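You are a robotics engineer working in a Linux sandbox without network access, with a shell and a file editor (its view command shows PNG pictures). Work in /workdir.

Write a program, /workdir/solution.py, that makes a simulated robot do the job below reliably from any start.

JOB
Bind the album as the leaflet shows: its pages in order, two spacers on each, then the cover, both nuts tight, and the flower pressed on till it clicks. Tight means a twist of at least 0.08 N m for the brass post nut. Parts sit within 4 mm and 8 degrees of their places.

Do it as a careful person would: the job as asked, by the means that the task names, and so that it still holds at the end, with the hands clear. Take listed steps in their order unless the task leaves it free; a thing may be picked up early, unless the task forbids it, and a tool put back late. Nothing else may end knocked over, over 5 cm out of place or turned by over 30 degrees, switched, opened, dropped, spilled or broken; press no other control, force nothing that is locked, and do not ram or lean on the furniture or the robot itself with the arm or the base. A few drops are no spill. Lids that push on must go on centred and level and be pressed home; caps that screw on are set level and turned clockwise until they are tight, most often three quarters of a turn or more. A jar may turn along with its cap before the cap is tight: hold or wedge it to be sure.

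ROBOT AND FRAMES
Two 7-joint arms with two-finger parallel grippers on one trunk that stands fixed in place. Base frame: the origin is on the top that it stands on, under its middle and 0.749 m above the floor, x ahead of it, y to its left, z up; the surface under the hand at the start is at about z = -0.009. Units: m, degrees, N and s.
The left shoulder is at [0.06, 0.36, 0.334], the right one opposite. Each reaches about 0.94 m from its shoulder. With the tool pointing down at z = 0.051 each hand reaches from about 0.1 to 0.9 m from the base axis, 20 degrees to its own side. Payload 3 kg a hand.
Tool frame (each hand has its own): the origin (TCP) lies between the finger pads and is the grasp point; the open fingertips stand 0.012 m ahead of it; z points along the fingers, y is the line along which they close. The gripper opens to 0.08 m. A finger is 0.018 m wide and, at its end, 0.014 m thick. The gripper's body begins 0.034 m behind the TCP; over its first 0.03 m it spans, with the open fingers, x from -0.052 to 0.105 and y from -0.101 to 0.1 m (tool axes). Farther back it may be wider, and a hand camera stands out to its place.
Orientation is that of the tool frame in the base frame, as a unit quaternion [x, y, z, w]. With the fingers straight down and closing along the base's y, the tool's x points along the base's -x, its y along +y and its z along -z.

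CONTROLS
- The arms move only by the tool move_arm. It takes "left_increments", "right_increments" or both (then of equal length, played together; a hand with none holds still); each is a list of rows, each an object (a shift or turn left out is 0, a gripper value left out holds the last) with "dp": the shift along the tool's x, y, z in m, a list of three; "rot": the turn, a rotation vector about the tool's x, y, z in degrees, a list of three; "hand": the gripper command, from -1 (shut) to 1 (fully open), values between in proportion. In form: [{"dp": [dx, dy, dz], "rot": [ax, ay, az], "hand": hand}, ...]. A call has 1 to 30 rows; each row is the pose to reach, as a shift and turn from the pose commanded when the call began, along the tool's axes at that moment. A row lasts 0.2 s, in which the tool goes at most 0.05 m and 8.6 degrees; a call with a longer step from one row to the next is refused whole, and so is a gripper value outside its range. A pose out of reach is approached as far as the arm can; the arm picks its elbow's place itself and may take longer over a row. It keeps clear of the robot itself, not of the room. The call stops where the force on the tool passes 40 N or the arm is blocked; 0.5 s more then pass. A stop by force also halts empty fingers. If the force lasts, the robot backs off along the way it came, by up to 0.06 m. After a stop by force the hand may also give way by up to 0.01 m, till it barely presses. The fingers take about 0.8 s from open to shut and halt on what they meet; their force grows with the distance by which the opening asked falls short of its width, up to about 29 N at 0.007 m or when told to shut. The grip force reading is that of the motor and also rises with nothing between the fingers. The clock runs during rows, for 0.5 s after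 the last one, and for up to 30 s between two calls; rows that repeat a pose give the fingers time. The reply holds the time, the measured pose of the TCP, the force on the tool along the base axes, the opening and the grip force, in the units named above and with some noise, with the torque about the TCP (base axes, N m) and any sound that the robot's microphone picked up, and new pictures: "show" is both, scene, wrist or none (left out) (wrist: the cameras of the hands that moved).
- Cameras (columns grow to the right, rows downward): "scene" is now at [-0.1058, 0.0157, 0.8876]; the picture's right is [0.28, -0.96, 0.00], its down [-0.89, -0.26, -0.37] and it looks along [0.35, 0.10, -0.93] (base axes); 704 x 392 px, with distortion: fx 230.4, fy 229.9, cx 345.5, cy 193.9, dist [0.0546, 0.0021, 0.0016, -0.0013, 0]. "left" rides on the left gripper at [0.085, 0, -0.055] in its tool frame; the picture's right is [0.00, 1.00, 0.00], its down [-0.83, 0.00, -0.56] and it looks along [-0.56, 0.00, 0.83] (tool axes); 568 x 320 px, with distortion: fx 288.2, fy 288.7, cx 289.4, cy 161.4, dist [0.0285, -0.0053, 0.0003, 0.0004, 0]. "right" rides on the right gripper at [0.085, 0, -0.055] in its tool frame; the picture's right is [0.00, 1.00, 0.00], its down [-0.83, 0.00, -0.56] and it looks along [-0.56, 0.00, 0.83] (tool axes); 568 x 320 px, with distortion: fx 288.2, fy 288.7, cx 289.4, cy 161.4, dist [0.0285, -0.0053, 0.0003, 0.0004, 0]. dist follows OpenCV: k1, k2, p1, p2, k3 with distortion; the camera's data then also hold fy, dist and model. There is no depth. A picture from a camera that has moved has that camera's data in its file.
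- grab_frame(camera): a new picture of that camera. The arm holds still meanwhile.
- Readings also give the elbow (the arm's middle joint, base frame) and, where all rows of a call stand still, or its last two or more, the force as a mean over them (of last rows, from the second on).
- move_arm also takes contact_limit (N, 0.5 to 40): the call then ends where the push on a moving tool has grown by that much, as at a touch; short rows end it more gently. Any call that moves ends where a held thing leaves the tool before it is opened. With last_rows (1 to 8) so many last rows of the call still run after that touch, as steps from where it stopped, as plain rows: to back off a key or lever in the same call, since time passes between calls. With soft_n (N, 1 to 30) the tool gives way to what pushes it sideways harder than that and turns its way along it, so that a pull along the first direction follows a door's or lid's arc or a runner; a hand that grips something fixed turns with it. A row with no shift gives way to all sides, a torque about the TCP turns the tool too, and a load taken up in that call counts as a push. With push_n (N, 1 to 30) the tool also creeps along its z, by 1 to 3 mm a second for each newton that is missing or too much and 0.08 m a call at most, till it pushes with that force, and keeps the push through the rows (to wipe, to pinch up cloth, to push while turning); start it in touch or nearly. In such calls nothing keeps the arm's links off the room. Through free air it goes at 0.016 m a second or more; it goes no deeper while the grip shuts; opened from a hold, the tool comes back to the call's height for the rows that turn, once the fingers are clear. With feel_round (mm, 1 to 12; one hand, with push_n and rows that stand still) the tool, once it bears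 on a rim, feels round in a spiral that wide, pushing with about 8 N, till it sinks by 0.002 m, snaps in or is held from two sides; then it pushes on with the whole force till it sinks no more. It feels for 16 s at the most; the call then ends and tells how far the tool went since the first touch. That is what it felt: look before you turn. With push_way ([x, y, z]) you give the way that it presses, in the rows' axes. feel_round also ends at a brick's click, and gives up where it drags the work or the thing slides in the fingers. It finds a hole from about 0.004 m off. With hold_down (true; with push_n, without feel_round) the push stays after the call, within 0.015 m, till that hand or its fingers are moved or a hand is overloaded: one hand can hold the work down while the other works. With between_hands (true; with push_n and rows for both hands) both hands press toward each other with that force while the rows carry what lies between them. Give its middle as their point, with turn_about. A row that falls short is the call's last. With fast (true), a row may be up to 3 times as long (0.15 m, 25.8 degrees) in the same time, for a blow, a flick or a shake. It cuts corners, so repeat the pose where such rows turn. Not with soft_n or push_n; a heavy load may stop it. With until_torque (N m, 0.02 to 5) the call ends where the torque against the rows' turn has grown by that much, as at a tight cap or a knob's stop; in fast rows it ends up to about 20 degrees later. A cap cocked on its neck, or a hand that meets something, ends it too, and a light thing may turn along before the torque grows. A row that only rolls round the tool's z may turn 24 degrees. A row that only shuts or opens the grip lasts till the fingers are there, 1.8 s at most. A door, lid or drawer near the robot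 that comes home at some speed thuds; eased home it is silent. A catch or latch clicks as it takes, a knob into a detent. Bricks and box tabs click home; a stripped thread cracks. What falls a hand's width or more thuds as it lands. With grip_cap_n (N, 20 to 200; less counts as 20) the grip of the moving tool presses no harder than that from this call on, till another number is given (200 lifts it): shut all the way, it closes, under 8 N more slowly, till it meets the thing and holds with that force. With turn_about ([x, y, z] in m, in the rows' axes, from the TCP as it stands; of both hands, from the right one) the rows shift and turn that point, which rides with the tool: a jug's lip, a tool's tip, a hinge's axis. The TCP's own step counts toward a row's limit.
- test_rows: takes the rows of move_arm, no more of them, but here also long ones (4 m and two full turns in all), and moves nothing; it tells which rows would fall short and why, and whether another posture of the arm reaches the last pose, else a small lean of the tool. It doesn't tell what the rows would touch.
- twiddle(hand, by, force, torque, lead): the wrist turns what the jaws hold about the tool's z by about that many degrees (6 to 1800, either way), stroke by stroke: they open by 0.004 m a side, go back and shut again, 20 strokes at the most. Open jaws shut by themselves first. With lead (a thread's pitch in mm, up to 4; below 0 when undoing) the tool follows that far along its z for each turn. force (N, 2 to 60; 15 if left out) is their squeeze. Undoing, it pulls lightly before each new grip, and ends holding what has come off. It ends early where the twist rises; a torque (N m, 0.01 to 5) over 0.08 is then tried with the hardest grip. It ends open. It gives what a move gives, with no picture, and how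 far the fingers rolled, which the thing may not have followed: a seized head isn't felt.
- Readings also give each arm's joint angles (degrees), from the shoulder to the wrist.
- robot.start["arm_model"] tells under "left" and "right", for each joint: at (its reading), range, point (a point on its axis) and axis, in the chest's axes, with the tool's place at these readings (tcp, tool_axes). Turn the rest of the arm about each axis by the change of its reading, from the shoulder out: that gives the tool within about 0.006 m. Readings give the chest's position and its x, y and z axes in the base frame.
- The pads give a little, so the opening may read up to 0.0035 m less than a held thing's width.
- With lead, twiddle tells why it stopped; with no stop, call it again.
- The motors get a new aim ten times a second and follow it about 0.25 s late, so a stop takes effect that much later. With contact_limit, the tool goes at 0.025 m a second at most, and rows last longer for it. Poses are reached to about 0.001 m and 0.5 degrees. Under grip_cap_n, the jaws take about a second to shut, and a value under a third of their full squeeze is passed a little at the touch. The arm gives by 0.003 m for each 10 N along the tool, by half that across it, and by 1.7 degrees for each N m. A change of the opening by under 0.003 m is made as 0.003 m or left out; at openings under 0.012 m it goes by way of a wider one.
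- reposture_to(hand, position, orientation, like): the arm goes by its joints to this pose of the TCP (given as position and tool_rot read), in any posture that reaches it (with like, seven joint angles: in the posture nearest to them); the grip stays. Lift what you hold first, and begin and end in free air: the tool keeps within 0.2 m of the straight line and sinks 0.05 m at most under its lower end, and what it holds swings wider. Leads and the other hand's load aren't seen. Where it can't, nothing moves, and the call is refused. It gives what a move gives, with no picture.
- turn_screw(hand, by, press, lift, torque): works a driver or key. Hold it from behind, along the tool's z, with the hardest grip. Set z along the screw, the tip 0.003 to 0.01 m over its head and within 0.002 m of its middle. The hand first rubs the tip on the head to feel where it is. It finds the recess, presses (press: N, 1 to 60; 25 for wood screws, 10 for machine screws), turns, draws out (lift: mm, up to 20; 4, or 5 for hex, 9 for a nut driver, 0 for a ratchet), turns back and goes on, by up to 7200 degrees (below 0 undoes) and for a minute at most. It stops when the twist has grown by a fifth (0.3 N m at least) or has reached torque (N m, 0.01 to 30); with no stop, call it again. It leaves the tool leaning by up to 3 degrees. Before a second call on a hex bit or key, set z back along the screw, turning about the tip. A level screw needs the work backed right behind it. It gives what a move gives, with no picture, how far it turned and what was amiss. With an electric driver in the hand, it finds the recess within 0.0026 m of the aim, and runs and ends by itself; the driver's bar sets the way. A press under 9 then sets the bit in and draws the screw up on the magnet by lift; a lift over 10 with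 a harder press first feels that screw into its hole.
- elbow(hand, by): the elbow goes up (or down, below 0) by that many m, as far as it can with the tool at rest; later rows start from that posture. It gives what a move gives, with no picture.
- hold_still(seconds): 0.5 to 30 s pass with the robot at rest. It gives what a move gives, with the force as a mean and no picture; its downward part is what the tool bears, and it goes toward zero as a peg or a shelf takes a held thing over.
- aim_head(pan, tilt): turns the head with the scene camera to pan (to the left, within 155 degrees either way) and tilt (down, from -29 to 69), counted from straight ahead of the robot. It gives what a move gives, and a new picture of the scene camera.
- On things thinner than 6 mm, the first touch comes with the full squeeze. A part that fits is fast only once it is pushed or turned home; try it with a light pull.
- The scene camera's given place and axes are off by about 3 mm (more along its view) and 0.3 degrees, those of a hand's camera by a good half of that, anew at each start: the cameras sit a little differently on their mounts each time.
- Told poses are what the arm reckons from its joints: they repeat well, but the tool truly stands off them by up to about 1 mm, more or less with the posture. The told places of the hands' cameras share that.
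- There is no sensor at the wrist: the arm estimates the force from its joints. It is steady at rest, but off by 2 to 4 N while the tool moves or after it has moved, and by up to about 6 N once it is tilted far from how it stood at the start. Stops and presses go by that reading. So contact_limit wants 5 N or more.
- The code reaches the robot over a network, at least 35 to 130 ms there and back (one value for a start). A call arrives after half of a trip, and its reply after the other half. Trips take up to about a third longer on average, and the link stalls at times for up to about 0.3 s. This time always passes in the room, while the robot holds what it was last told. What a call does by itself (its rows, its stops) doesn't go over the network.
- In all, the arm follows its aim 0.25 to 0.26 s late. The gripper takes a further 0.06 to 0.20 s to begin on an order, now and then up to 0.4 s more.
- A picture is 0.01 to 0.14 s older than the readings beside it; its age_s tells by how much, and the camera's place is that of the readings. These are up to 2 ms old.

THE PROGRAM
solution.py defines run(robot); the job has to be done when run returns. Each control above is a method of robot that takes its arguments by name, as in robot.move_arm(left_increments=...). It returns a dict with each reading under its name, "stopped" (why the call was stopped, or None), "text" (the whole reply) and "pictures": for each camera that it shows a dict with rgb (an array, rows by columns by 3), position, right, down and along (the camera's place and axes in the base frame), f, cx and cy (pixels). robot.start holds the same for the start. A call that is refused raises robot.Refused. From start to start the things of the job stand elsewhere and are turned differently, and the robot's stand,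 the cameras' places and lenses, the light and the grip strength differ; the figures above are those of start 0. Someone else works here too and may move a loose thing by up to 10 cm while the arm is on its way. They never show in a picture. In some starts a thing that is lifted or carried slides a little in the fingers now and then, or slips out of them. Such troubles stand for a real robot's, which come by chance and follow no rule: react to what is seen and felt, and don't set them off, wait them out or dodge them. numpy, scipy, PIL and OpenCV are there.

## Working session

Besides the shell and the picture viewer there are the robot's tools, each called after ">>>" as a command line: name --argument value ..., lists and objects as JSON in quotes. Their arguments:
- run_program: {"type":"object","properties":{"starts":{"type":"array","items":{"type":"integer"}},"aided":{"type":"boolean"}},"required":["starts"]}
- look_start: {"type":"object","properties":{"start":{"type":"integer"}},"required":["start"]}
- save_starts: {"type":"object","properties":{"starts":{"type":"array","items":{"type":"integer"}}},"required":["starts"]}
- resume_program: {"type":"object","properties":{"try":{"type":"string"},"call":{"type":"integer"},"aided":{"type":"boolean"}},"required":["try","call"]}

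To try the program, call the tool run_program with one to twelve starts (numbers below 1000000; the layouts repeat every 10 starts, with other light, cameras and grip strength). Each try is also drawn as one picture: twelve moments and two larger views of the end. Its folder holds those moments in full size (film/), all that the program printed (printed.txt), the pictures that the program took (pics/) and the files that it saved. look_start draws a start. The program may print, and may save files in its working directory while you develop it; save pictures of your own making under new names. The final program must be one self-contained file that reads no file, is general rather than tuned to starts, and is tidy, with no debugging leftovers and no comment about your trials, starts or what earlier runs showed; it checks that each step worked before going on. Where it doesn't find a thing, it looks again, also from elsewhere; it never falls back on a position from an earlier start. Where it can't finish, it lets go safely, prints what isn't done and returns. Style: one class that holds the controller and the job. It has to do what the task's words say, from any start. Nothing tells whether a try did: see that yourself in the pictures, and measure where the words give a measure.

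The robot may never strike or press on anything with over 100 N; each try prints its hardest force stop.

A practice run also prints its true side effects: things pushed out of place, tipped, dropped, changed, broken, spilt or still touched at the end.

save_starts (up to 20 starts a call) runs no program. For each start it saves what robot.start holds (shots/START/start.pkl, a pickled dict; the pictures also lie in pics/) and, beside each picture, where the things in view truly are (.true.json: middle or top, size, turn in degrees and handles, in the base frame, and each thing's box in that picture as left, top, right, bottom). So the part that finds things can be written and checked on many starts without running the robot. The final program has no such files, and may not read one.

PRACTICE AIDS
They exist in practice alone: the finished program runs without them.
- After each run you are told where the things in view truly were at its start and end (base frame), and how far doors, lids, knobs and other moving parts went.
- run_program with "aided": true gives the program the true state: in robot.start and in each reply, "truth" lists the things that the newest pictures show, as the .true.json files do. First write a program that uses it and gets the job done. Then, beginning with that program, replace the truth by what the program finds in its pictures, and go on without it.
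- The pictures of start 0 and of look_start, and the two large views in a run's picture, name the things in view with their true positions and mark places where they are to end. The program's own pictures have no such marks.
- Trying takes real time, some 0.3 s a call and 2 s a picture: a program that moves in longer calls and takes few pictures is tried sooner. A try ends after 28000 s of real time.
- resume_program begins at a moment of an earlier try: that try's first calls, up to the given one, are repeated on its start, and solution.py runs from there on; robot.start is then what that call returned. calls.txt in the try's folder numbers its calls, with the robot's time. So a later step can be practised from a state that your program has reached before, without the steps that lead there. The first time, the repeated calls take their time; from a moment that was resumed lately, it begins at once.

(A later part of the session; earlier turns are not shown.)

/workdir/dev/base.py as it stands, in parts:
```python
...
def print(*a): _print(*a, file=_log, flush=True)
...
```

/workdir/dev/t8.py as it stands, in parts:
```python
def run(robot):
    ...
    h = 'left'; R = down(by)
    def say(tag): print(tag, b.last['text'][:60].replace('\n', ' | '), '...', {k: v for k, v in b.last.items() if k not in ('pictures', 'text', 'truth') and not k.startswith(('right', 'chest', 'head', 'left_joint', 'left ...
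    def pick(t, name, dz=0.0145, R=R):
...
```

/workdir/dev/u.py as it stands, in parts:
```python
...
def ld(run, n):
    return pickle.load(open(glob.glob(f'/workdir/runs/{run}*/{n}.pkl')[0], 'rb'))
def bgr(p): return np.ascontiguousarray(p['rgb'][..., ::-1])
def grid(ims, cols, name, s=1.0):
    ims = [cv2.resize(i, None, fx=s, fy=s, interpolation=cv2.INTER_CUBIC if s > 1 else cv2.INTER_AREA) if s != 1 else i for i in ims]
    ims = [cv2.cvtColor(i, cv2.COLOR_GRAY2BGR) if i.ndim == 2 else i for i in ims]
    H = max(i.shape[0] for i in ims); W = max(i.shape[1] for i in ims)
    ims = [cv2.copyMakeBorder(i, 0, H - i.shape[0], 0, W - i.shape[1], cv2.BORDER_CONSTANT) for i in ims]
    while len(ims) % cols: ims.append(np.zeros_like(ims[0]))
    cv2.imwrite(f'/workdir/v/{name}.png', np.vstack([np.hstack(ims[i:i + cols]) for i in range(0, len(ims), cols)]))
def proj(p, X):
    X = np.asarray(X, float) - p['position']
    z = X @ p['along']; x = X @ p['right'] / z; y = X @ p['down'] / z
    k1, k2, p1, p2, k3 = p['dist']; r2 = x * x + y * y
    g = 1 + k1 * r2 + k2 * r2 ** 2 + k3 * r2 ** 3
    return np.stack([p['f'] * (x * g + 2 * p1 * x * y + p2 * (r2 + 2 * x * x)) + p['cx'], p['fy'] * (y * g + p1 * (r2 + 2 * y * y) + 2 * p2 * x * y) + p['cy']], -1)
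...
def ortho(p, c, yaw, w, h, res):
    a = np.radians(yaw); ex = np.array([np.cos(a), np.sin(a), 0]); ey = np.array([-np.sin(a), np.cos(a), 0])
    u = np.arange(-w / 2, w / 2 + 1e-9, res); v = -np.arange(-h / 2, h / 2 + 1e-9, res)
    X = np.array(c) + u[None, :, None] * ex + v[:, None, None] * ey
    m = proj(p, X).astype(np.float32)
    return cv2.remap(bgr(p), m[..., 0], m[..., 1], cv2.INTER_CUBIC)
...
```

View /workdir/v/a.png

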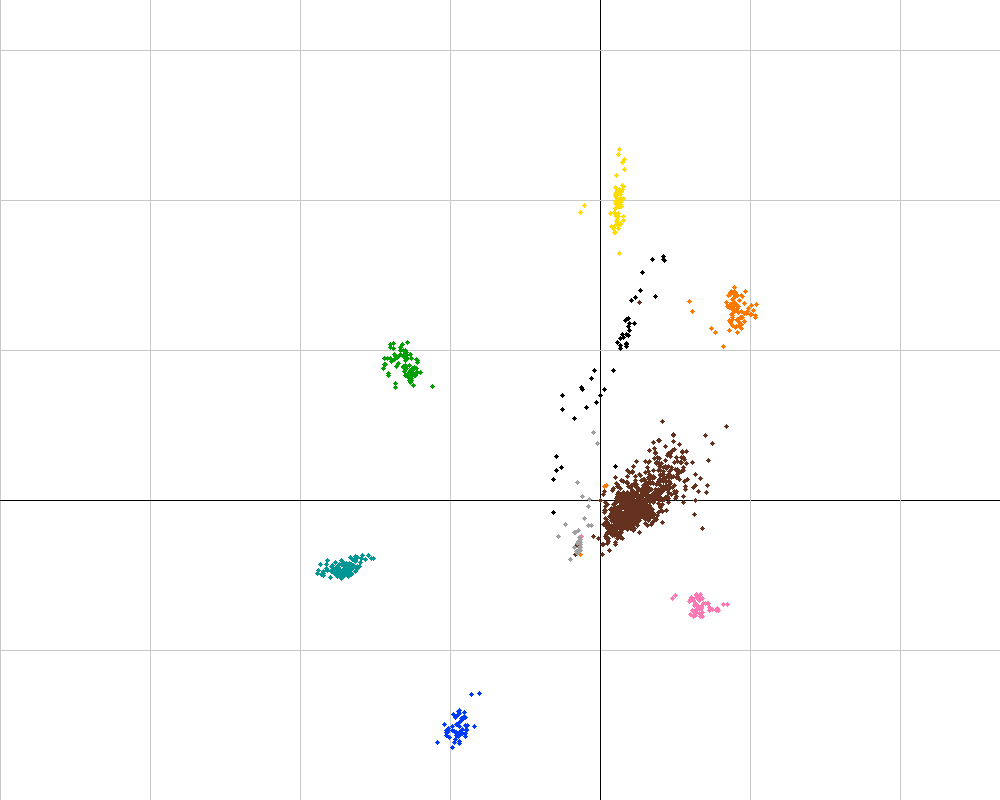

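```bash
cd /workdir/dev && cat > fing.py <<'EOF'
from u import *
from kin import *
ims=[]
for s in (10,12,15,17):
    for h in ('left','right'):
        D=[ld(f'007_start{s}',f'{h}{k}') for k in range(6)]
        m=np.median([bgr(d['pic']) for d in D],0).astype(np.uint8)
        d=D[0]; R=Rot.from_quat(d['last'][h+'_tool_rot']).as_matrix(); p=np.array(d['last'][h+'_position'])
        S=4
        m=cv2.resize((255*(m/255.)**.7).astype(np.uint8),None,fx=S,fy=S,interpolation=cv2.INTER_CUBIC)
        for y in (-.054,-.04,.04,.054):
            for x in (-.009,.009):
                for z in (.012,-.009):
                    u,v=proj(d['pic'],p+R@[x,y,z]); cv2.circle(m,(int((u+.5)*S),int((v+.5)*S)),2,(0,0,255) if z>0 else (0,255,0),-1)
        ims.append(np.hstack([m[230*S:,80*S:195*S],m[385*S-385*S+230*S:,385*S:500*S]]))
        print(s,h,(R.T@(d['pic']['position']-p)).round(4),(R.T@d['pic']['along']).round(4),d['pic']['f'],d['pic']['cx'],d['pic']['cy'])
grid(ims,2,'a')
EOF
python3 fing.py
```

```text
10 left [ 0.0851 -0.0004 -0.0557] [-5.620e-01  7.000e-04  8.271e-01] 288.2 289.4 161.4
10 right [ 0.085  -0.0003 -0.0554] [-0.5603 -0.0014  0.8282] 288.2 289.4 161.4
12 left [ 0.0853  0.0004 -0.0552] [-5.621e-01 -5.000e-04  8.270e-01] 288.2 289.4 161.4
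12 right [ 0.0851  0.0003 -0.0553] [-5.620e-01 -6.000e-04  8.272e-01] 288.2 289.4 161.4
15 left [ 0.0851  0.0001 -0.0554] [-0.5623  0.0014  0.8269] 288.2 289.4 161.4
15 right [ 0.0854 -0.     -0.0552] [-5.613e-01  2.000e-04  8.277e-01] 288.2 289.4 161.4
17 left [ 0.0852  0.0004 -0.0551] [-0.5645 -0.0011  0.8254] 288.2 289.4 161.4
17 right [ 0.0853  0.0001 -0.0557] [-0.5633  0.0027  0.8262] 288.2 289.4 161.4
```

View /workdir/v/a.png

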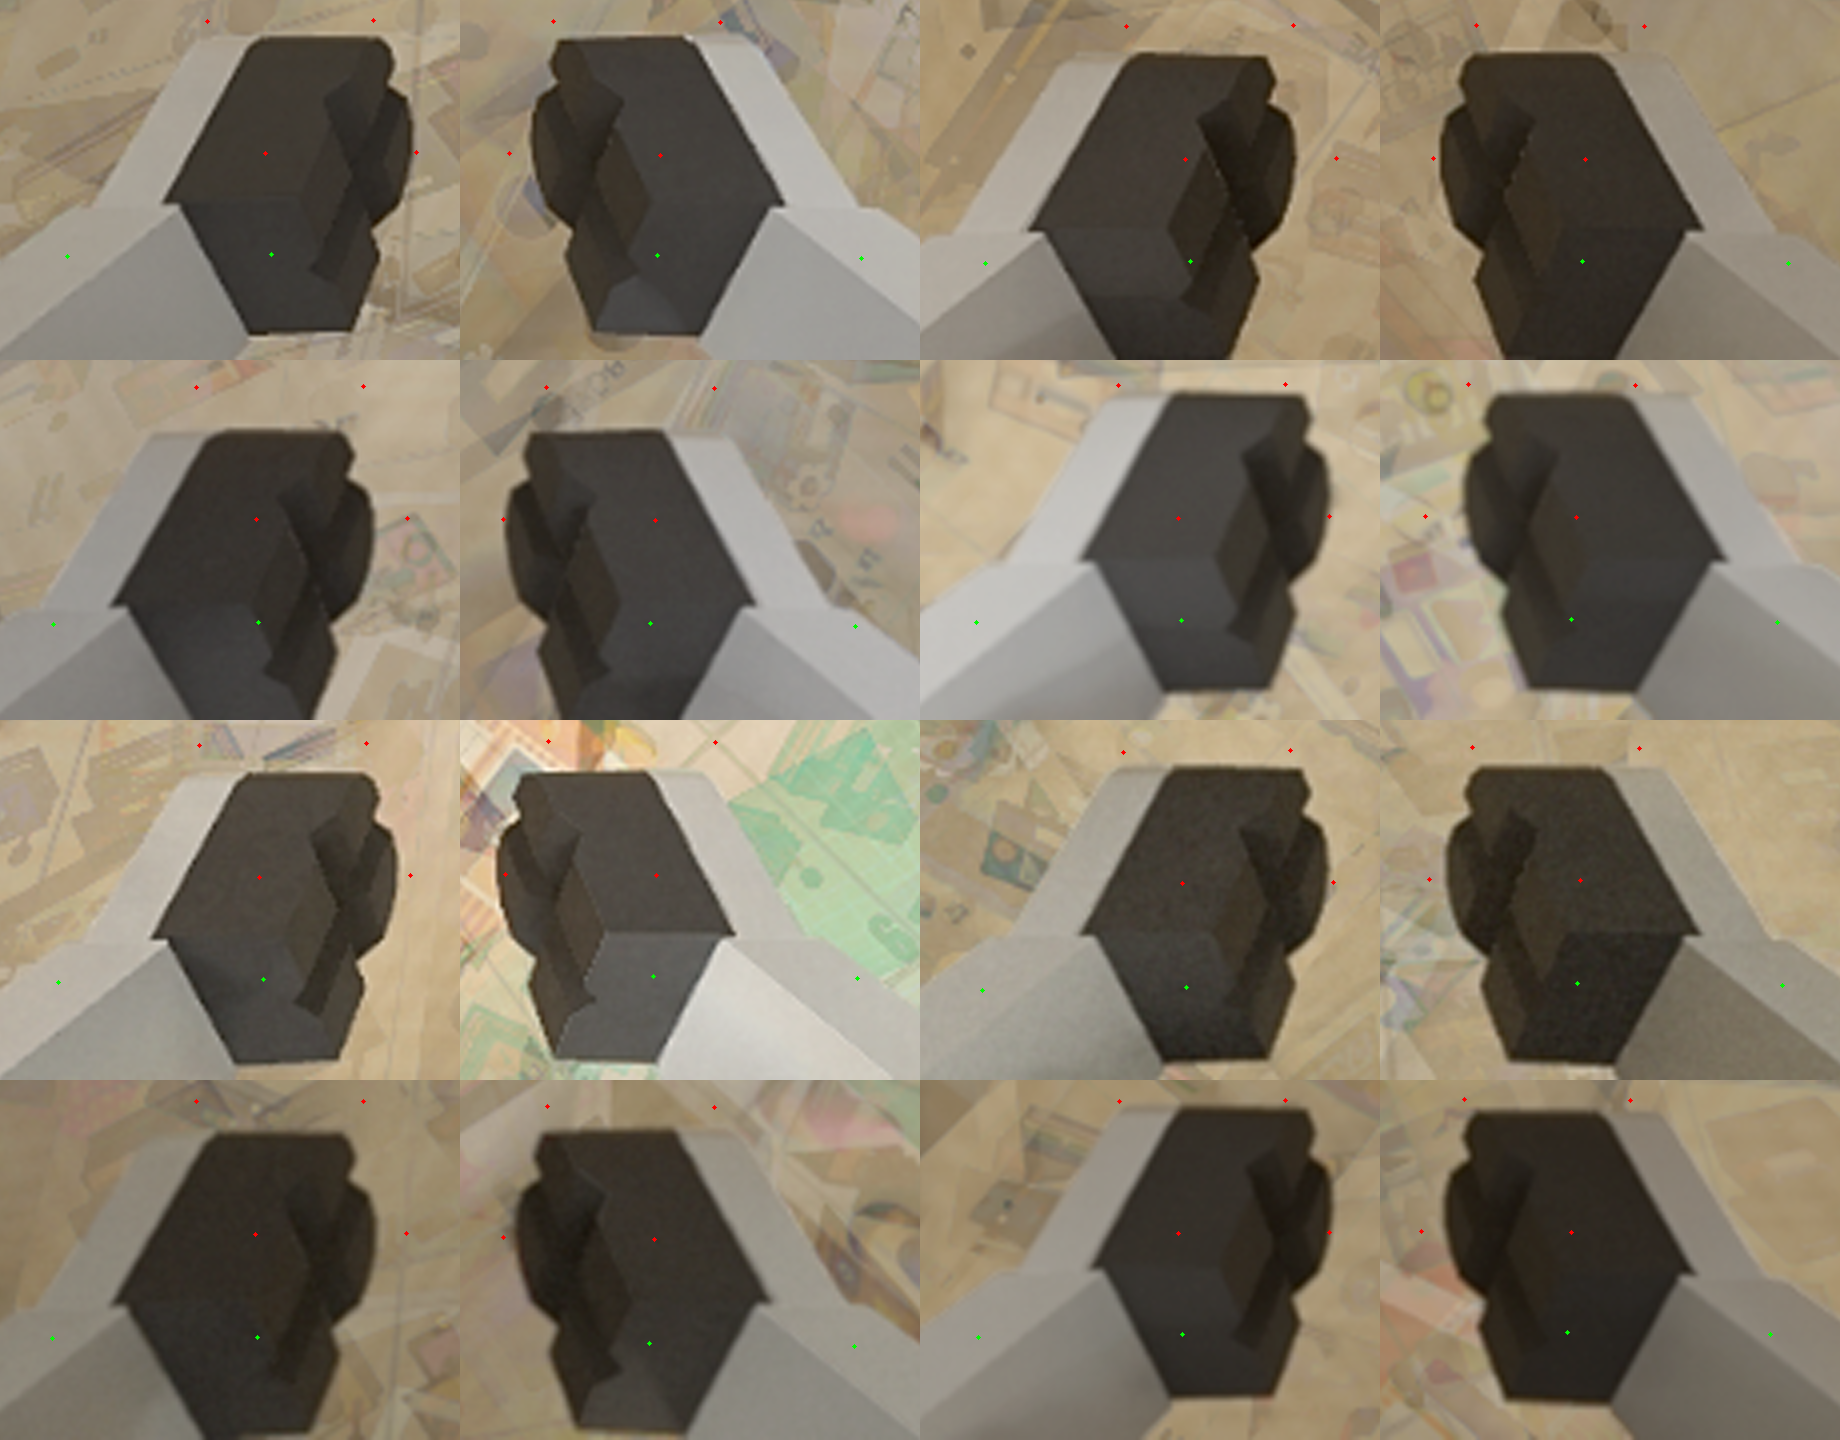

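```bash
cd /workdir/dev && cat > fing2.py <<'EOF'
from u import *
from kin import *
from scipy.ndimage import map_coordinates as mc
np.set_printoptions(suppress=True,linewidth=200)
v=[]
for f in sorted(glob.glob('../runs/009_start2/*.pkl')):
    d=pickle.load(open(f,'rb')); h='left'
    R=Rot.from_quat(d['last'][h+'_tool_rot']).as_matrix(); p=np.array(d['last'][h+'_position'])
    v.append(np.r_[R.T@(d['pic']['position']-p)*1000,R.T@d['pic']['along']*1000])
print(np.mean(v,0).round(2),np.std(v,0).round(2)); print(d['pic']['position'],d['pic']['along'],d['last']['left_tool_rot'])
v=[]
for s in range(20):
    st=pickle.load(open(f'../shots/{s}/start.pkl','rb'))
    for h in ('left','right'):
        pic=st['pictures'][h];R=Rot.from_quat(st[h+'_tool_rot']).as_matrix(); p=np.array(st[h+'_position'])
        v.append(np.r_[R.T@(pic['position']-p)*1000,R.T@np.array(pic['along'])*1000,pic['f'],pic['cx']])
print(np.mean(v,0).round(2),np.std(v,0).round(2))
# fingertip features
def feats(m):
    g=m.astype(np.float32).mean(2); g=cv2.GaussianBlur(g,(0,0),0.7)
    gy=cv2.Sobel(g,-1,0,1,ksize=1); gx=cv2.Sobel(g,-1,1,0,ksize=1)
    def peak(a,o):
        k=a[1:-1].argmax()+1; return o+k+.5*(a[k-1]-a[k+1])/(a[k-1]-2*a[k]+a[k+1])
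    vl=peak(-gy[228:256,150:162].mean(1),228); vr=peak(-gy[228:256,418:430].mean(1),228)
    a,b=int(round(vl))+21,int(round(vr))+21
    ul=peak(gx[a-3:a+4,160:200].mean(0),160); ur=peak(-gx[b-3:b+4,380:420].mean(0),380)
    t=np.arange(8,34.); o=np.arange(-20,20.)
    ol=peak(-mc(gx,[np.repeat((vl+t)[:,None],40,1),(ul-38-.53*t)[:,None]+o],order=1).mean(0),-20)+ul-38-.53*21
    orr=peak(mc(gx,[np.repeat((vr+t)[:,None],40,1),(ur+38+.53*t)[:,None]+o],order=1).mean(0),-20)+ur+38+.53*21
    return [vl,vr,ul,ur,ol,orr]
F=[]
for s in range(10,20):
    for h in ('left','right'):
        F.append(feats(np.median([ld(f'007_start{s}',f'{h}{k}')['pic']['rgb'] for k in range(6)],0)))
for s in range(10):
    for h in ('left','right'):
        try: F.append(feats(np.median([pickle.load(open(f'../runs/003_start{s}/{h}{k}.pkl','rb'))['pic']['rgb'] for k in range(4)],0)))
        except FileNotFoundError: pass
F=np.array(F); print(len(F),F.mean(0).round(2),F.std(0).round(2))
print('roll',(F[:,0]-F[:,1]).round(1)); print('inner',(F[:,3]-F[:,2]).round(1)); print('ratio',((F[:,5]-F[:,4])/(F[:,3]-F[:,2])).round(3)); print('mid',((F[:,5]+F[:,4]-F[:,3]-F[:,2])/2).round(1)); print('v',F[:,0].round(0)); print('u',((F[:,3]+F[:,2])/2).round(0))
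EOF
python3 fing2.py
```

```text
[  85.18    0.16  -55.4  -562.49    1.09  826.8 ] [0.12 0.18 0.19 0.47 0.82 0.34]
[0.4281 0.247  0.1718] [ 0.0117 -0.559  -0.829 ] [0.701, 0.713, 0.002, -0.001]
[  85.15    0.09  -55.4  -562.01    0.04  827.13  288.2   289.4 ] [0.14 0.2  0.18 0.81 0.92 0.55 0.   0.  ]
40 [242.36 242.47 178.65 398.82 127.39 450.01] [3.13 3.22 3.46 3.93 4.4  5.22]
roll [-0.1  0.6 -0.4 -0.8  0.   0.  -1.5  0.1 -1.1 -0.8  0.5 -0.  -0.3  1.5  0.7 -1.  -0.3  0.7 -0.8 -1.  -0.7 -0.  -0.5  0.1 -0.7  0.2  0.3  0.4  0.4 -0.9 -0.8  0.1  0.5  0.1 -0.1  0.6 -0.2 -0.3  0.4
  0.6]
inner [219.7 226.6 222.1 219.  223.1 223.6 225.3 221.9 223.4 216.8 215.  219.9 226.5 217.1 225.  218.1 215.9 218.1 218.1 220.4 225.1 220.6 218.6 219.4 215.2 225.1 222.  222.8 216.9 224.3 213.3 222.6 217.
 218.8 220.5 217.7 213.4 215.1 220.5 222.1]
ratio [1.472 1.471 1.468 1.465 1.464 1.468 1.467 1.468 1.466 1.466 1.465 1.465 1.468 1.463 1.469 1.466 1.465 1.464 1.462 1.465 1.467 1.467 1.463 1.468 1.462 1.469 1.465 1.464 1.463 1.465 1.463 1.467 1.46
 1.467 1.462 1.461 1.457 1.464 1.467 1.464]
mid [ 0.3 -0.4 -0.3  0.3 -1.   1.1 -0.4 -1.   1.2  0.2 -0.7  0.6 -0.8  0.8 -0.8  0.5 -0.6  0.3 -0.3  0.1 -0.1  0.2 -0.7 -0.4  0.1  1.5 -0.   0.5 -0.4  0.9  0.4  0.2 -1.7  0.2  0.7 -0.1 -1.4 -0.1 -0.1
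 -0.2]
v [239. 243. 243. 240. 247. 238. 243. 248. 245. 237. 243. 241. 244. 239. 243. 236. 243. 244. 242. 241. 251. 242. 245. 240. 241. 240. 244. 246. 237. 246. 241. 244. 244. 243. 246. 241. 243. 237. 243.
 241.]
u [293. 286. 287. 290. 284. 294. 287. 284. 295. 289. 286. 291. 286. 293. 286. 292. 286. 290. 287. 288. 288. 289. 287. 286. 289. 296. 289. 291. 287. 292. 292. 289. 281. 290. 292. 288. 282. 288. 288.
 287.]
```

```bash
cd /workdir/dev && cat > geo.py <<'EOF'
from u import *
from kin import *
from scipy.optimize import least_squares
np.set_printoptions(suppress=True,linewidth=200)
CAM=np.array([.0852,0,-.0554]); AX=np.array([[0,1,0],[-.827,0,-.5622],[-.5622,0,.827]])
def tool(p):
    R=np.array([p['right'],p['down'],p['along']]).T@AX; return p['position']-R@CAM,R
def calib(pics):
    m=np.median([p['rgb'] for p in pics],0)
    g=m.astype(np.float32).mean(2); g=cv2.GaussianBlur(g,(0,0),0.7)
    gy=cv2.Sobel(g,-1,0,1,ksize=1); gx=cv2.Sobel(g,-1,1,0,ksize=1)
    def peak(a,o):
        k=a[1:-1].argmax()+1; return o+k+.5*(a[k-1]-a[k+1])/(a[k-1]-2*a[k]+a[k+1])
    vl=peak(-gy[228:256,150:162].mean(1),228); vr=peak(-gy[228:256,418:430].mean(1),228)
    a,b=int(round(vl))+21,int(round(vr))+21
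    ul=peak(gx[a-3:a+4,160:200].mean(0),160); ur=peak(-gx[b-3:b+4,380:420].mean(0),380)
    p=pics[0]; t,R=tool(p)
    def res(d):
        uv=proj(p,t+(np.array([[.0085,-.047,.0095],[.0085,.047,.0095],[-.0047,-.04,.011],[-.0047,.04,.011]])-d)@R.T)
        return [uv[0,1]-vl,uv[1,1]-vr,uv[2,0]-ul,uv[3,0]-ur]
    return least_squares(res,np.zeros(3),x_scale=1e-3).x
def fix(p,d):
    p=dict(p); p['position']=p['position']+tool(p)[1]@d; return p
def gridded(p,c,yaw,w,h,res,step=0.01,gam=0.7):
    im=(255*(ortho(p,c,yaw,w,h,res)/255.)**gam).astype(np.uint8)
    for x in np.arange(-20,21)*step:
        for y in np.arange(-20,21)*step:
            cv2.drawMarker(im,(int(round((x+w/2)/res)),int(round((h/2-y)/res))),(0,0,255) if x or y else (255,0,0),cv2.MARKER_CROSS,5)
    return im
if __name__=='__main__':
    import os
    for f in sorted(glob.glob('../runs/006_start1/*_full.pkl')+glob.glob('../runs/002_start1/*.pkl')):
        d=pickle.load(open(f,'rb'))
        if d['pic']['rgb'].shape[0]!=320: continue
        t,R=tool(d['pic']); h='left' if np.linalg.norm(t-d['last']['left_position'])<.01 else 'right'
        print(os.path.basename(f),h,t.round(3),R[:,2].round(2),d['last'][h+'_finger_gap'],(calib([d['pic']])*1000).round(2))
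EOF
python3 geo.py
```

```text
board0.pkl left [ 0.343 -0.066  0.1  ] [ 0.  0. -1.] 0.08 [1.42 1.   0.01]
board1.pkl left [ 0.343 -0.067  0.1  ] [-0.  0. -1.] 0.08 [ 1.43  0.97 -0.02]
board2.pkl left [ 0.342 -0.067  0.1  ] [-0. -0. -1.] 0.08 [ 4.29  2.34 -2.37]
cover0.pkl right [ 0.371 -0.266  0.041] [-0. -0. -1.] 0.08 [-1.76  0.34  0.65]
cover1.pkl right [ 0.371 -0.266  0.04 ] [-0. -0. -1.] 0.08 [-0.45  1.14 -0.76]
flower0.pkl right [ 0.257 -0.31   0.039] [-0.  0. -1.] 0.08 [-0.31  1.15 -0.76]
leaf0.pkl left [0.546 0.022 0.29 ] [-0.01  0.   -1.  ] 0.08 [ 1.46  0.99 -0.03]
leaf1.pkl left [ 0.519 -0.197  0.289] [ 0. -0. -1.] 0.08 [1.47 1.   0.05]
leaf2.pkl left [0.476 0.03  0.17 ] [ 0. -0. -1.] 0.08 [ 1.46  1.02 -0.03]
leaf3.pkl left [ 0.45  -0.187  0.17 ] [ 0. -0. -1.] 0.08 [ 1.42  0.97 -0.02]
leaf4.pkl left [ 0.452 -0.218  0.076] [ 0. -0. -1.] 0.08 [0.73 0.6  0.64]
leaf5.pkl left [ 0.464 -0.109  0.076] [ 0. -0. -1.] 0.08 [0.51 0.35 0.94]
leaf6.pkl left [0.484 0.049 0.076] [ 0. -0. -1.] 0.08 [ 5.02  2.66 -2.91]
nut0.pkl right [ 0.257 -0.309  0.039] [ 0.  0. -1.] 0.08 [-0.3   1.15 -0.77]
page0.pkl left [0.369 0.122 0.04 ] [-0. -0. -1.] 0.08 [ 1.46  0.98 -0.  ]
page1.pkl left [0.37  0.123 0.05 ] [ 0.  0. -1.] 0.08 [ 1.52  0.96 -0.04]
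page2.pkl left [0.369 0.123 0.201] [ 0.  0. -1.] 0.08 [1.44 0.98 0.01]
wide0.pkl left [0.369 0.4   0.3  ] [-0.5  -0.01 -0.87] 0.08 [1.37 0.94 0.05]
wide1.pkl right [ 0.37 -0.3   0.2 ] [ 0. -0. -1.] 0.08 [-0.12  1.3  -1.04]
blue_full.pkl left [0.342 0.328 0.078] [-0. -0. -1.] 0.0443 [-1.01  1.1   4.12]
green0_full.pkl right [ 0.463 -0.444  0.053] [ 0.  0. -1.] 0.08 [-0.38  1.13 -0.81]
green1_full.pkl right [ 0.463 -0.444  0.053] [-0.  0. -1.] 0.08 [-0.46  1.15 -0.75]
orange0_full.pkl left [ 0.2   -0.021  0.053] [ 0.  0. -1.] 0.08 [ 0.29  0.79 -0.19]
orange1_full.pkl left [ 0.199 -0.021  0.053] [ 0. -0. -1.] 0.08 [1.43 0.99 0.  ]
pink0_full.pkl left [0.557 0.224 0.053] [ 0.  0. -1.] 0.08 [ 1.45  0.98 -0.04]
pink1_full.pkl left [0.557 0.224 0.053] [-0. -0. -1.] 0.0796 [ 1.86  0.99 -0.37]
teal0_full.pkl right [ 0.371 -0.266  0.053] [ 0.  0. -1.] 0.08 [-0.42  1.13 -0.79]
teal1_full.pkl right [ 0.371 -0.266  0.052] [ 0.  0. -1.] 0.08 [-0.39  1.15 -0.78]
yellow0_full.pkl left [0.369 0.123 0.053] [ 0.  0. -1.] 0.08 [ 1.62  0.96 -0.15]
yellow1_full.pkl left [0.369 0.123 0.053] [ 0.  0. -1.] 0.08 [ 1.48  0.97 -0.01]
```

```bash
cd /workdir/dev && cat > geo2.py <<'EOF'
from geo import *
DL=np.array([1.45,.98,0])/1000; DR=np.array([-.39,1.15,-.77])/1000
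ims=[]
for n,c,yaw,D in [('pink0_full',[.557,.224,0],154,DL),('yellow0_full',[.369,.123,0],-73,DL),('green0_full',[.463,-.444,0],105,DR),('orange0_full',[.2,-.021,0],-2,DL),('blue_full',[.282,.328,0],-62,DL),('teal0_full',[.371,-.266,.001],-116,DR)]:
    ims.append(gridded(fix(ld('006_start1',n)['pic'],D),c,yaw,.15,.1,.00025))
for n in ('board0','board1','board2'):
    ims.append(gridded(fix(ld('002_start1',n)['pic'],DL),[.343,-.066,.007],-94,.195,.13,.000325))
grid(ims,3,'a')
EOF
python3 geo2.py
```

```text
(no output)
```

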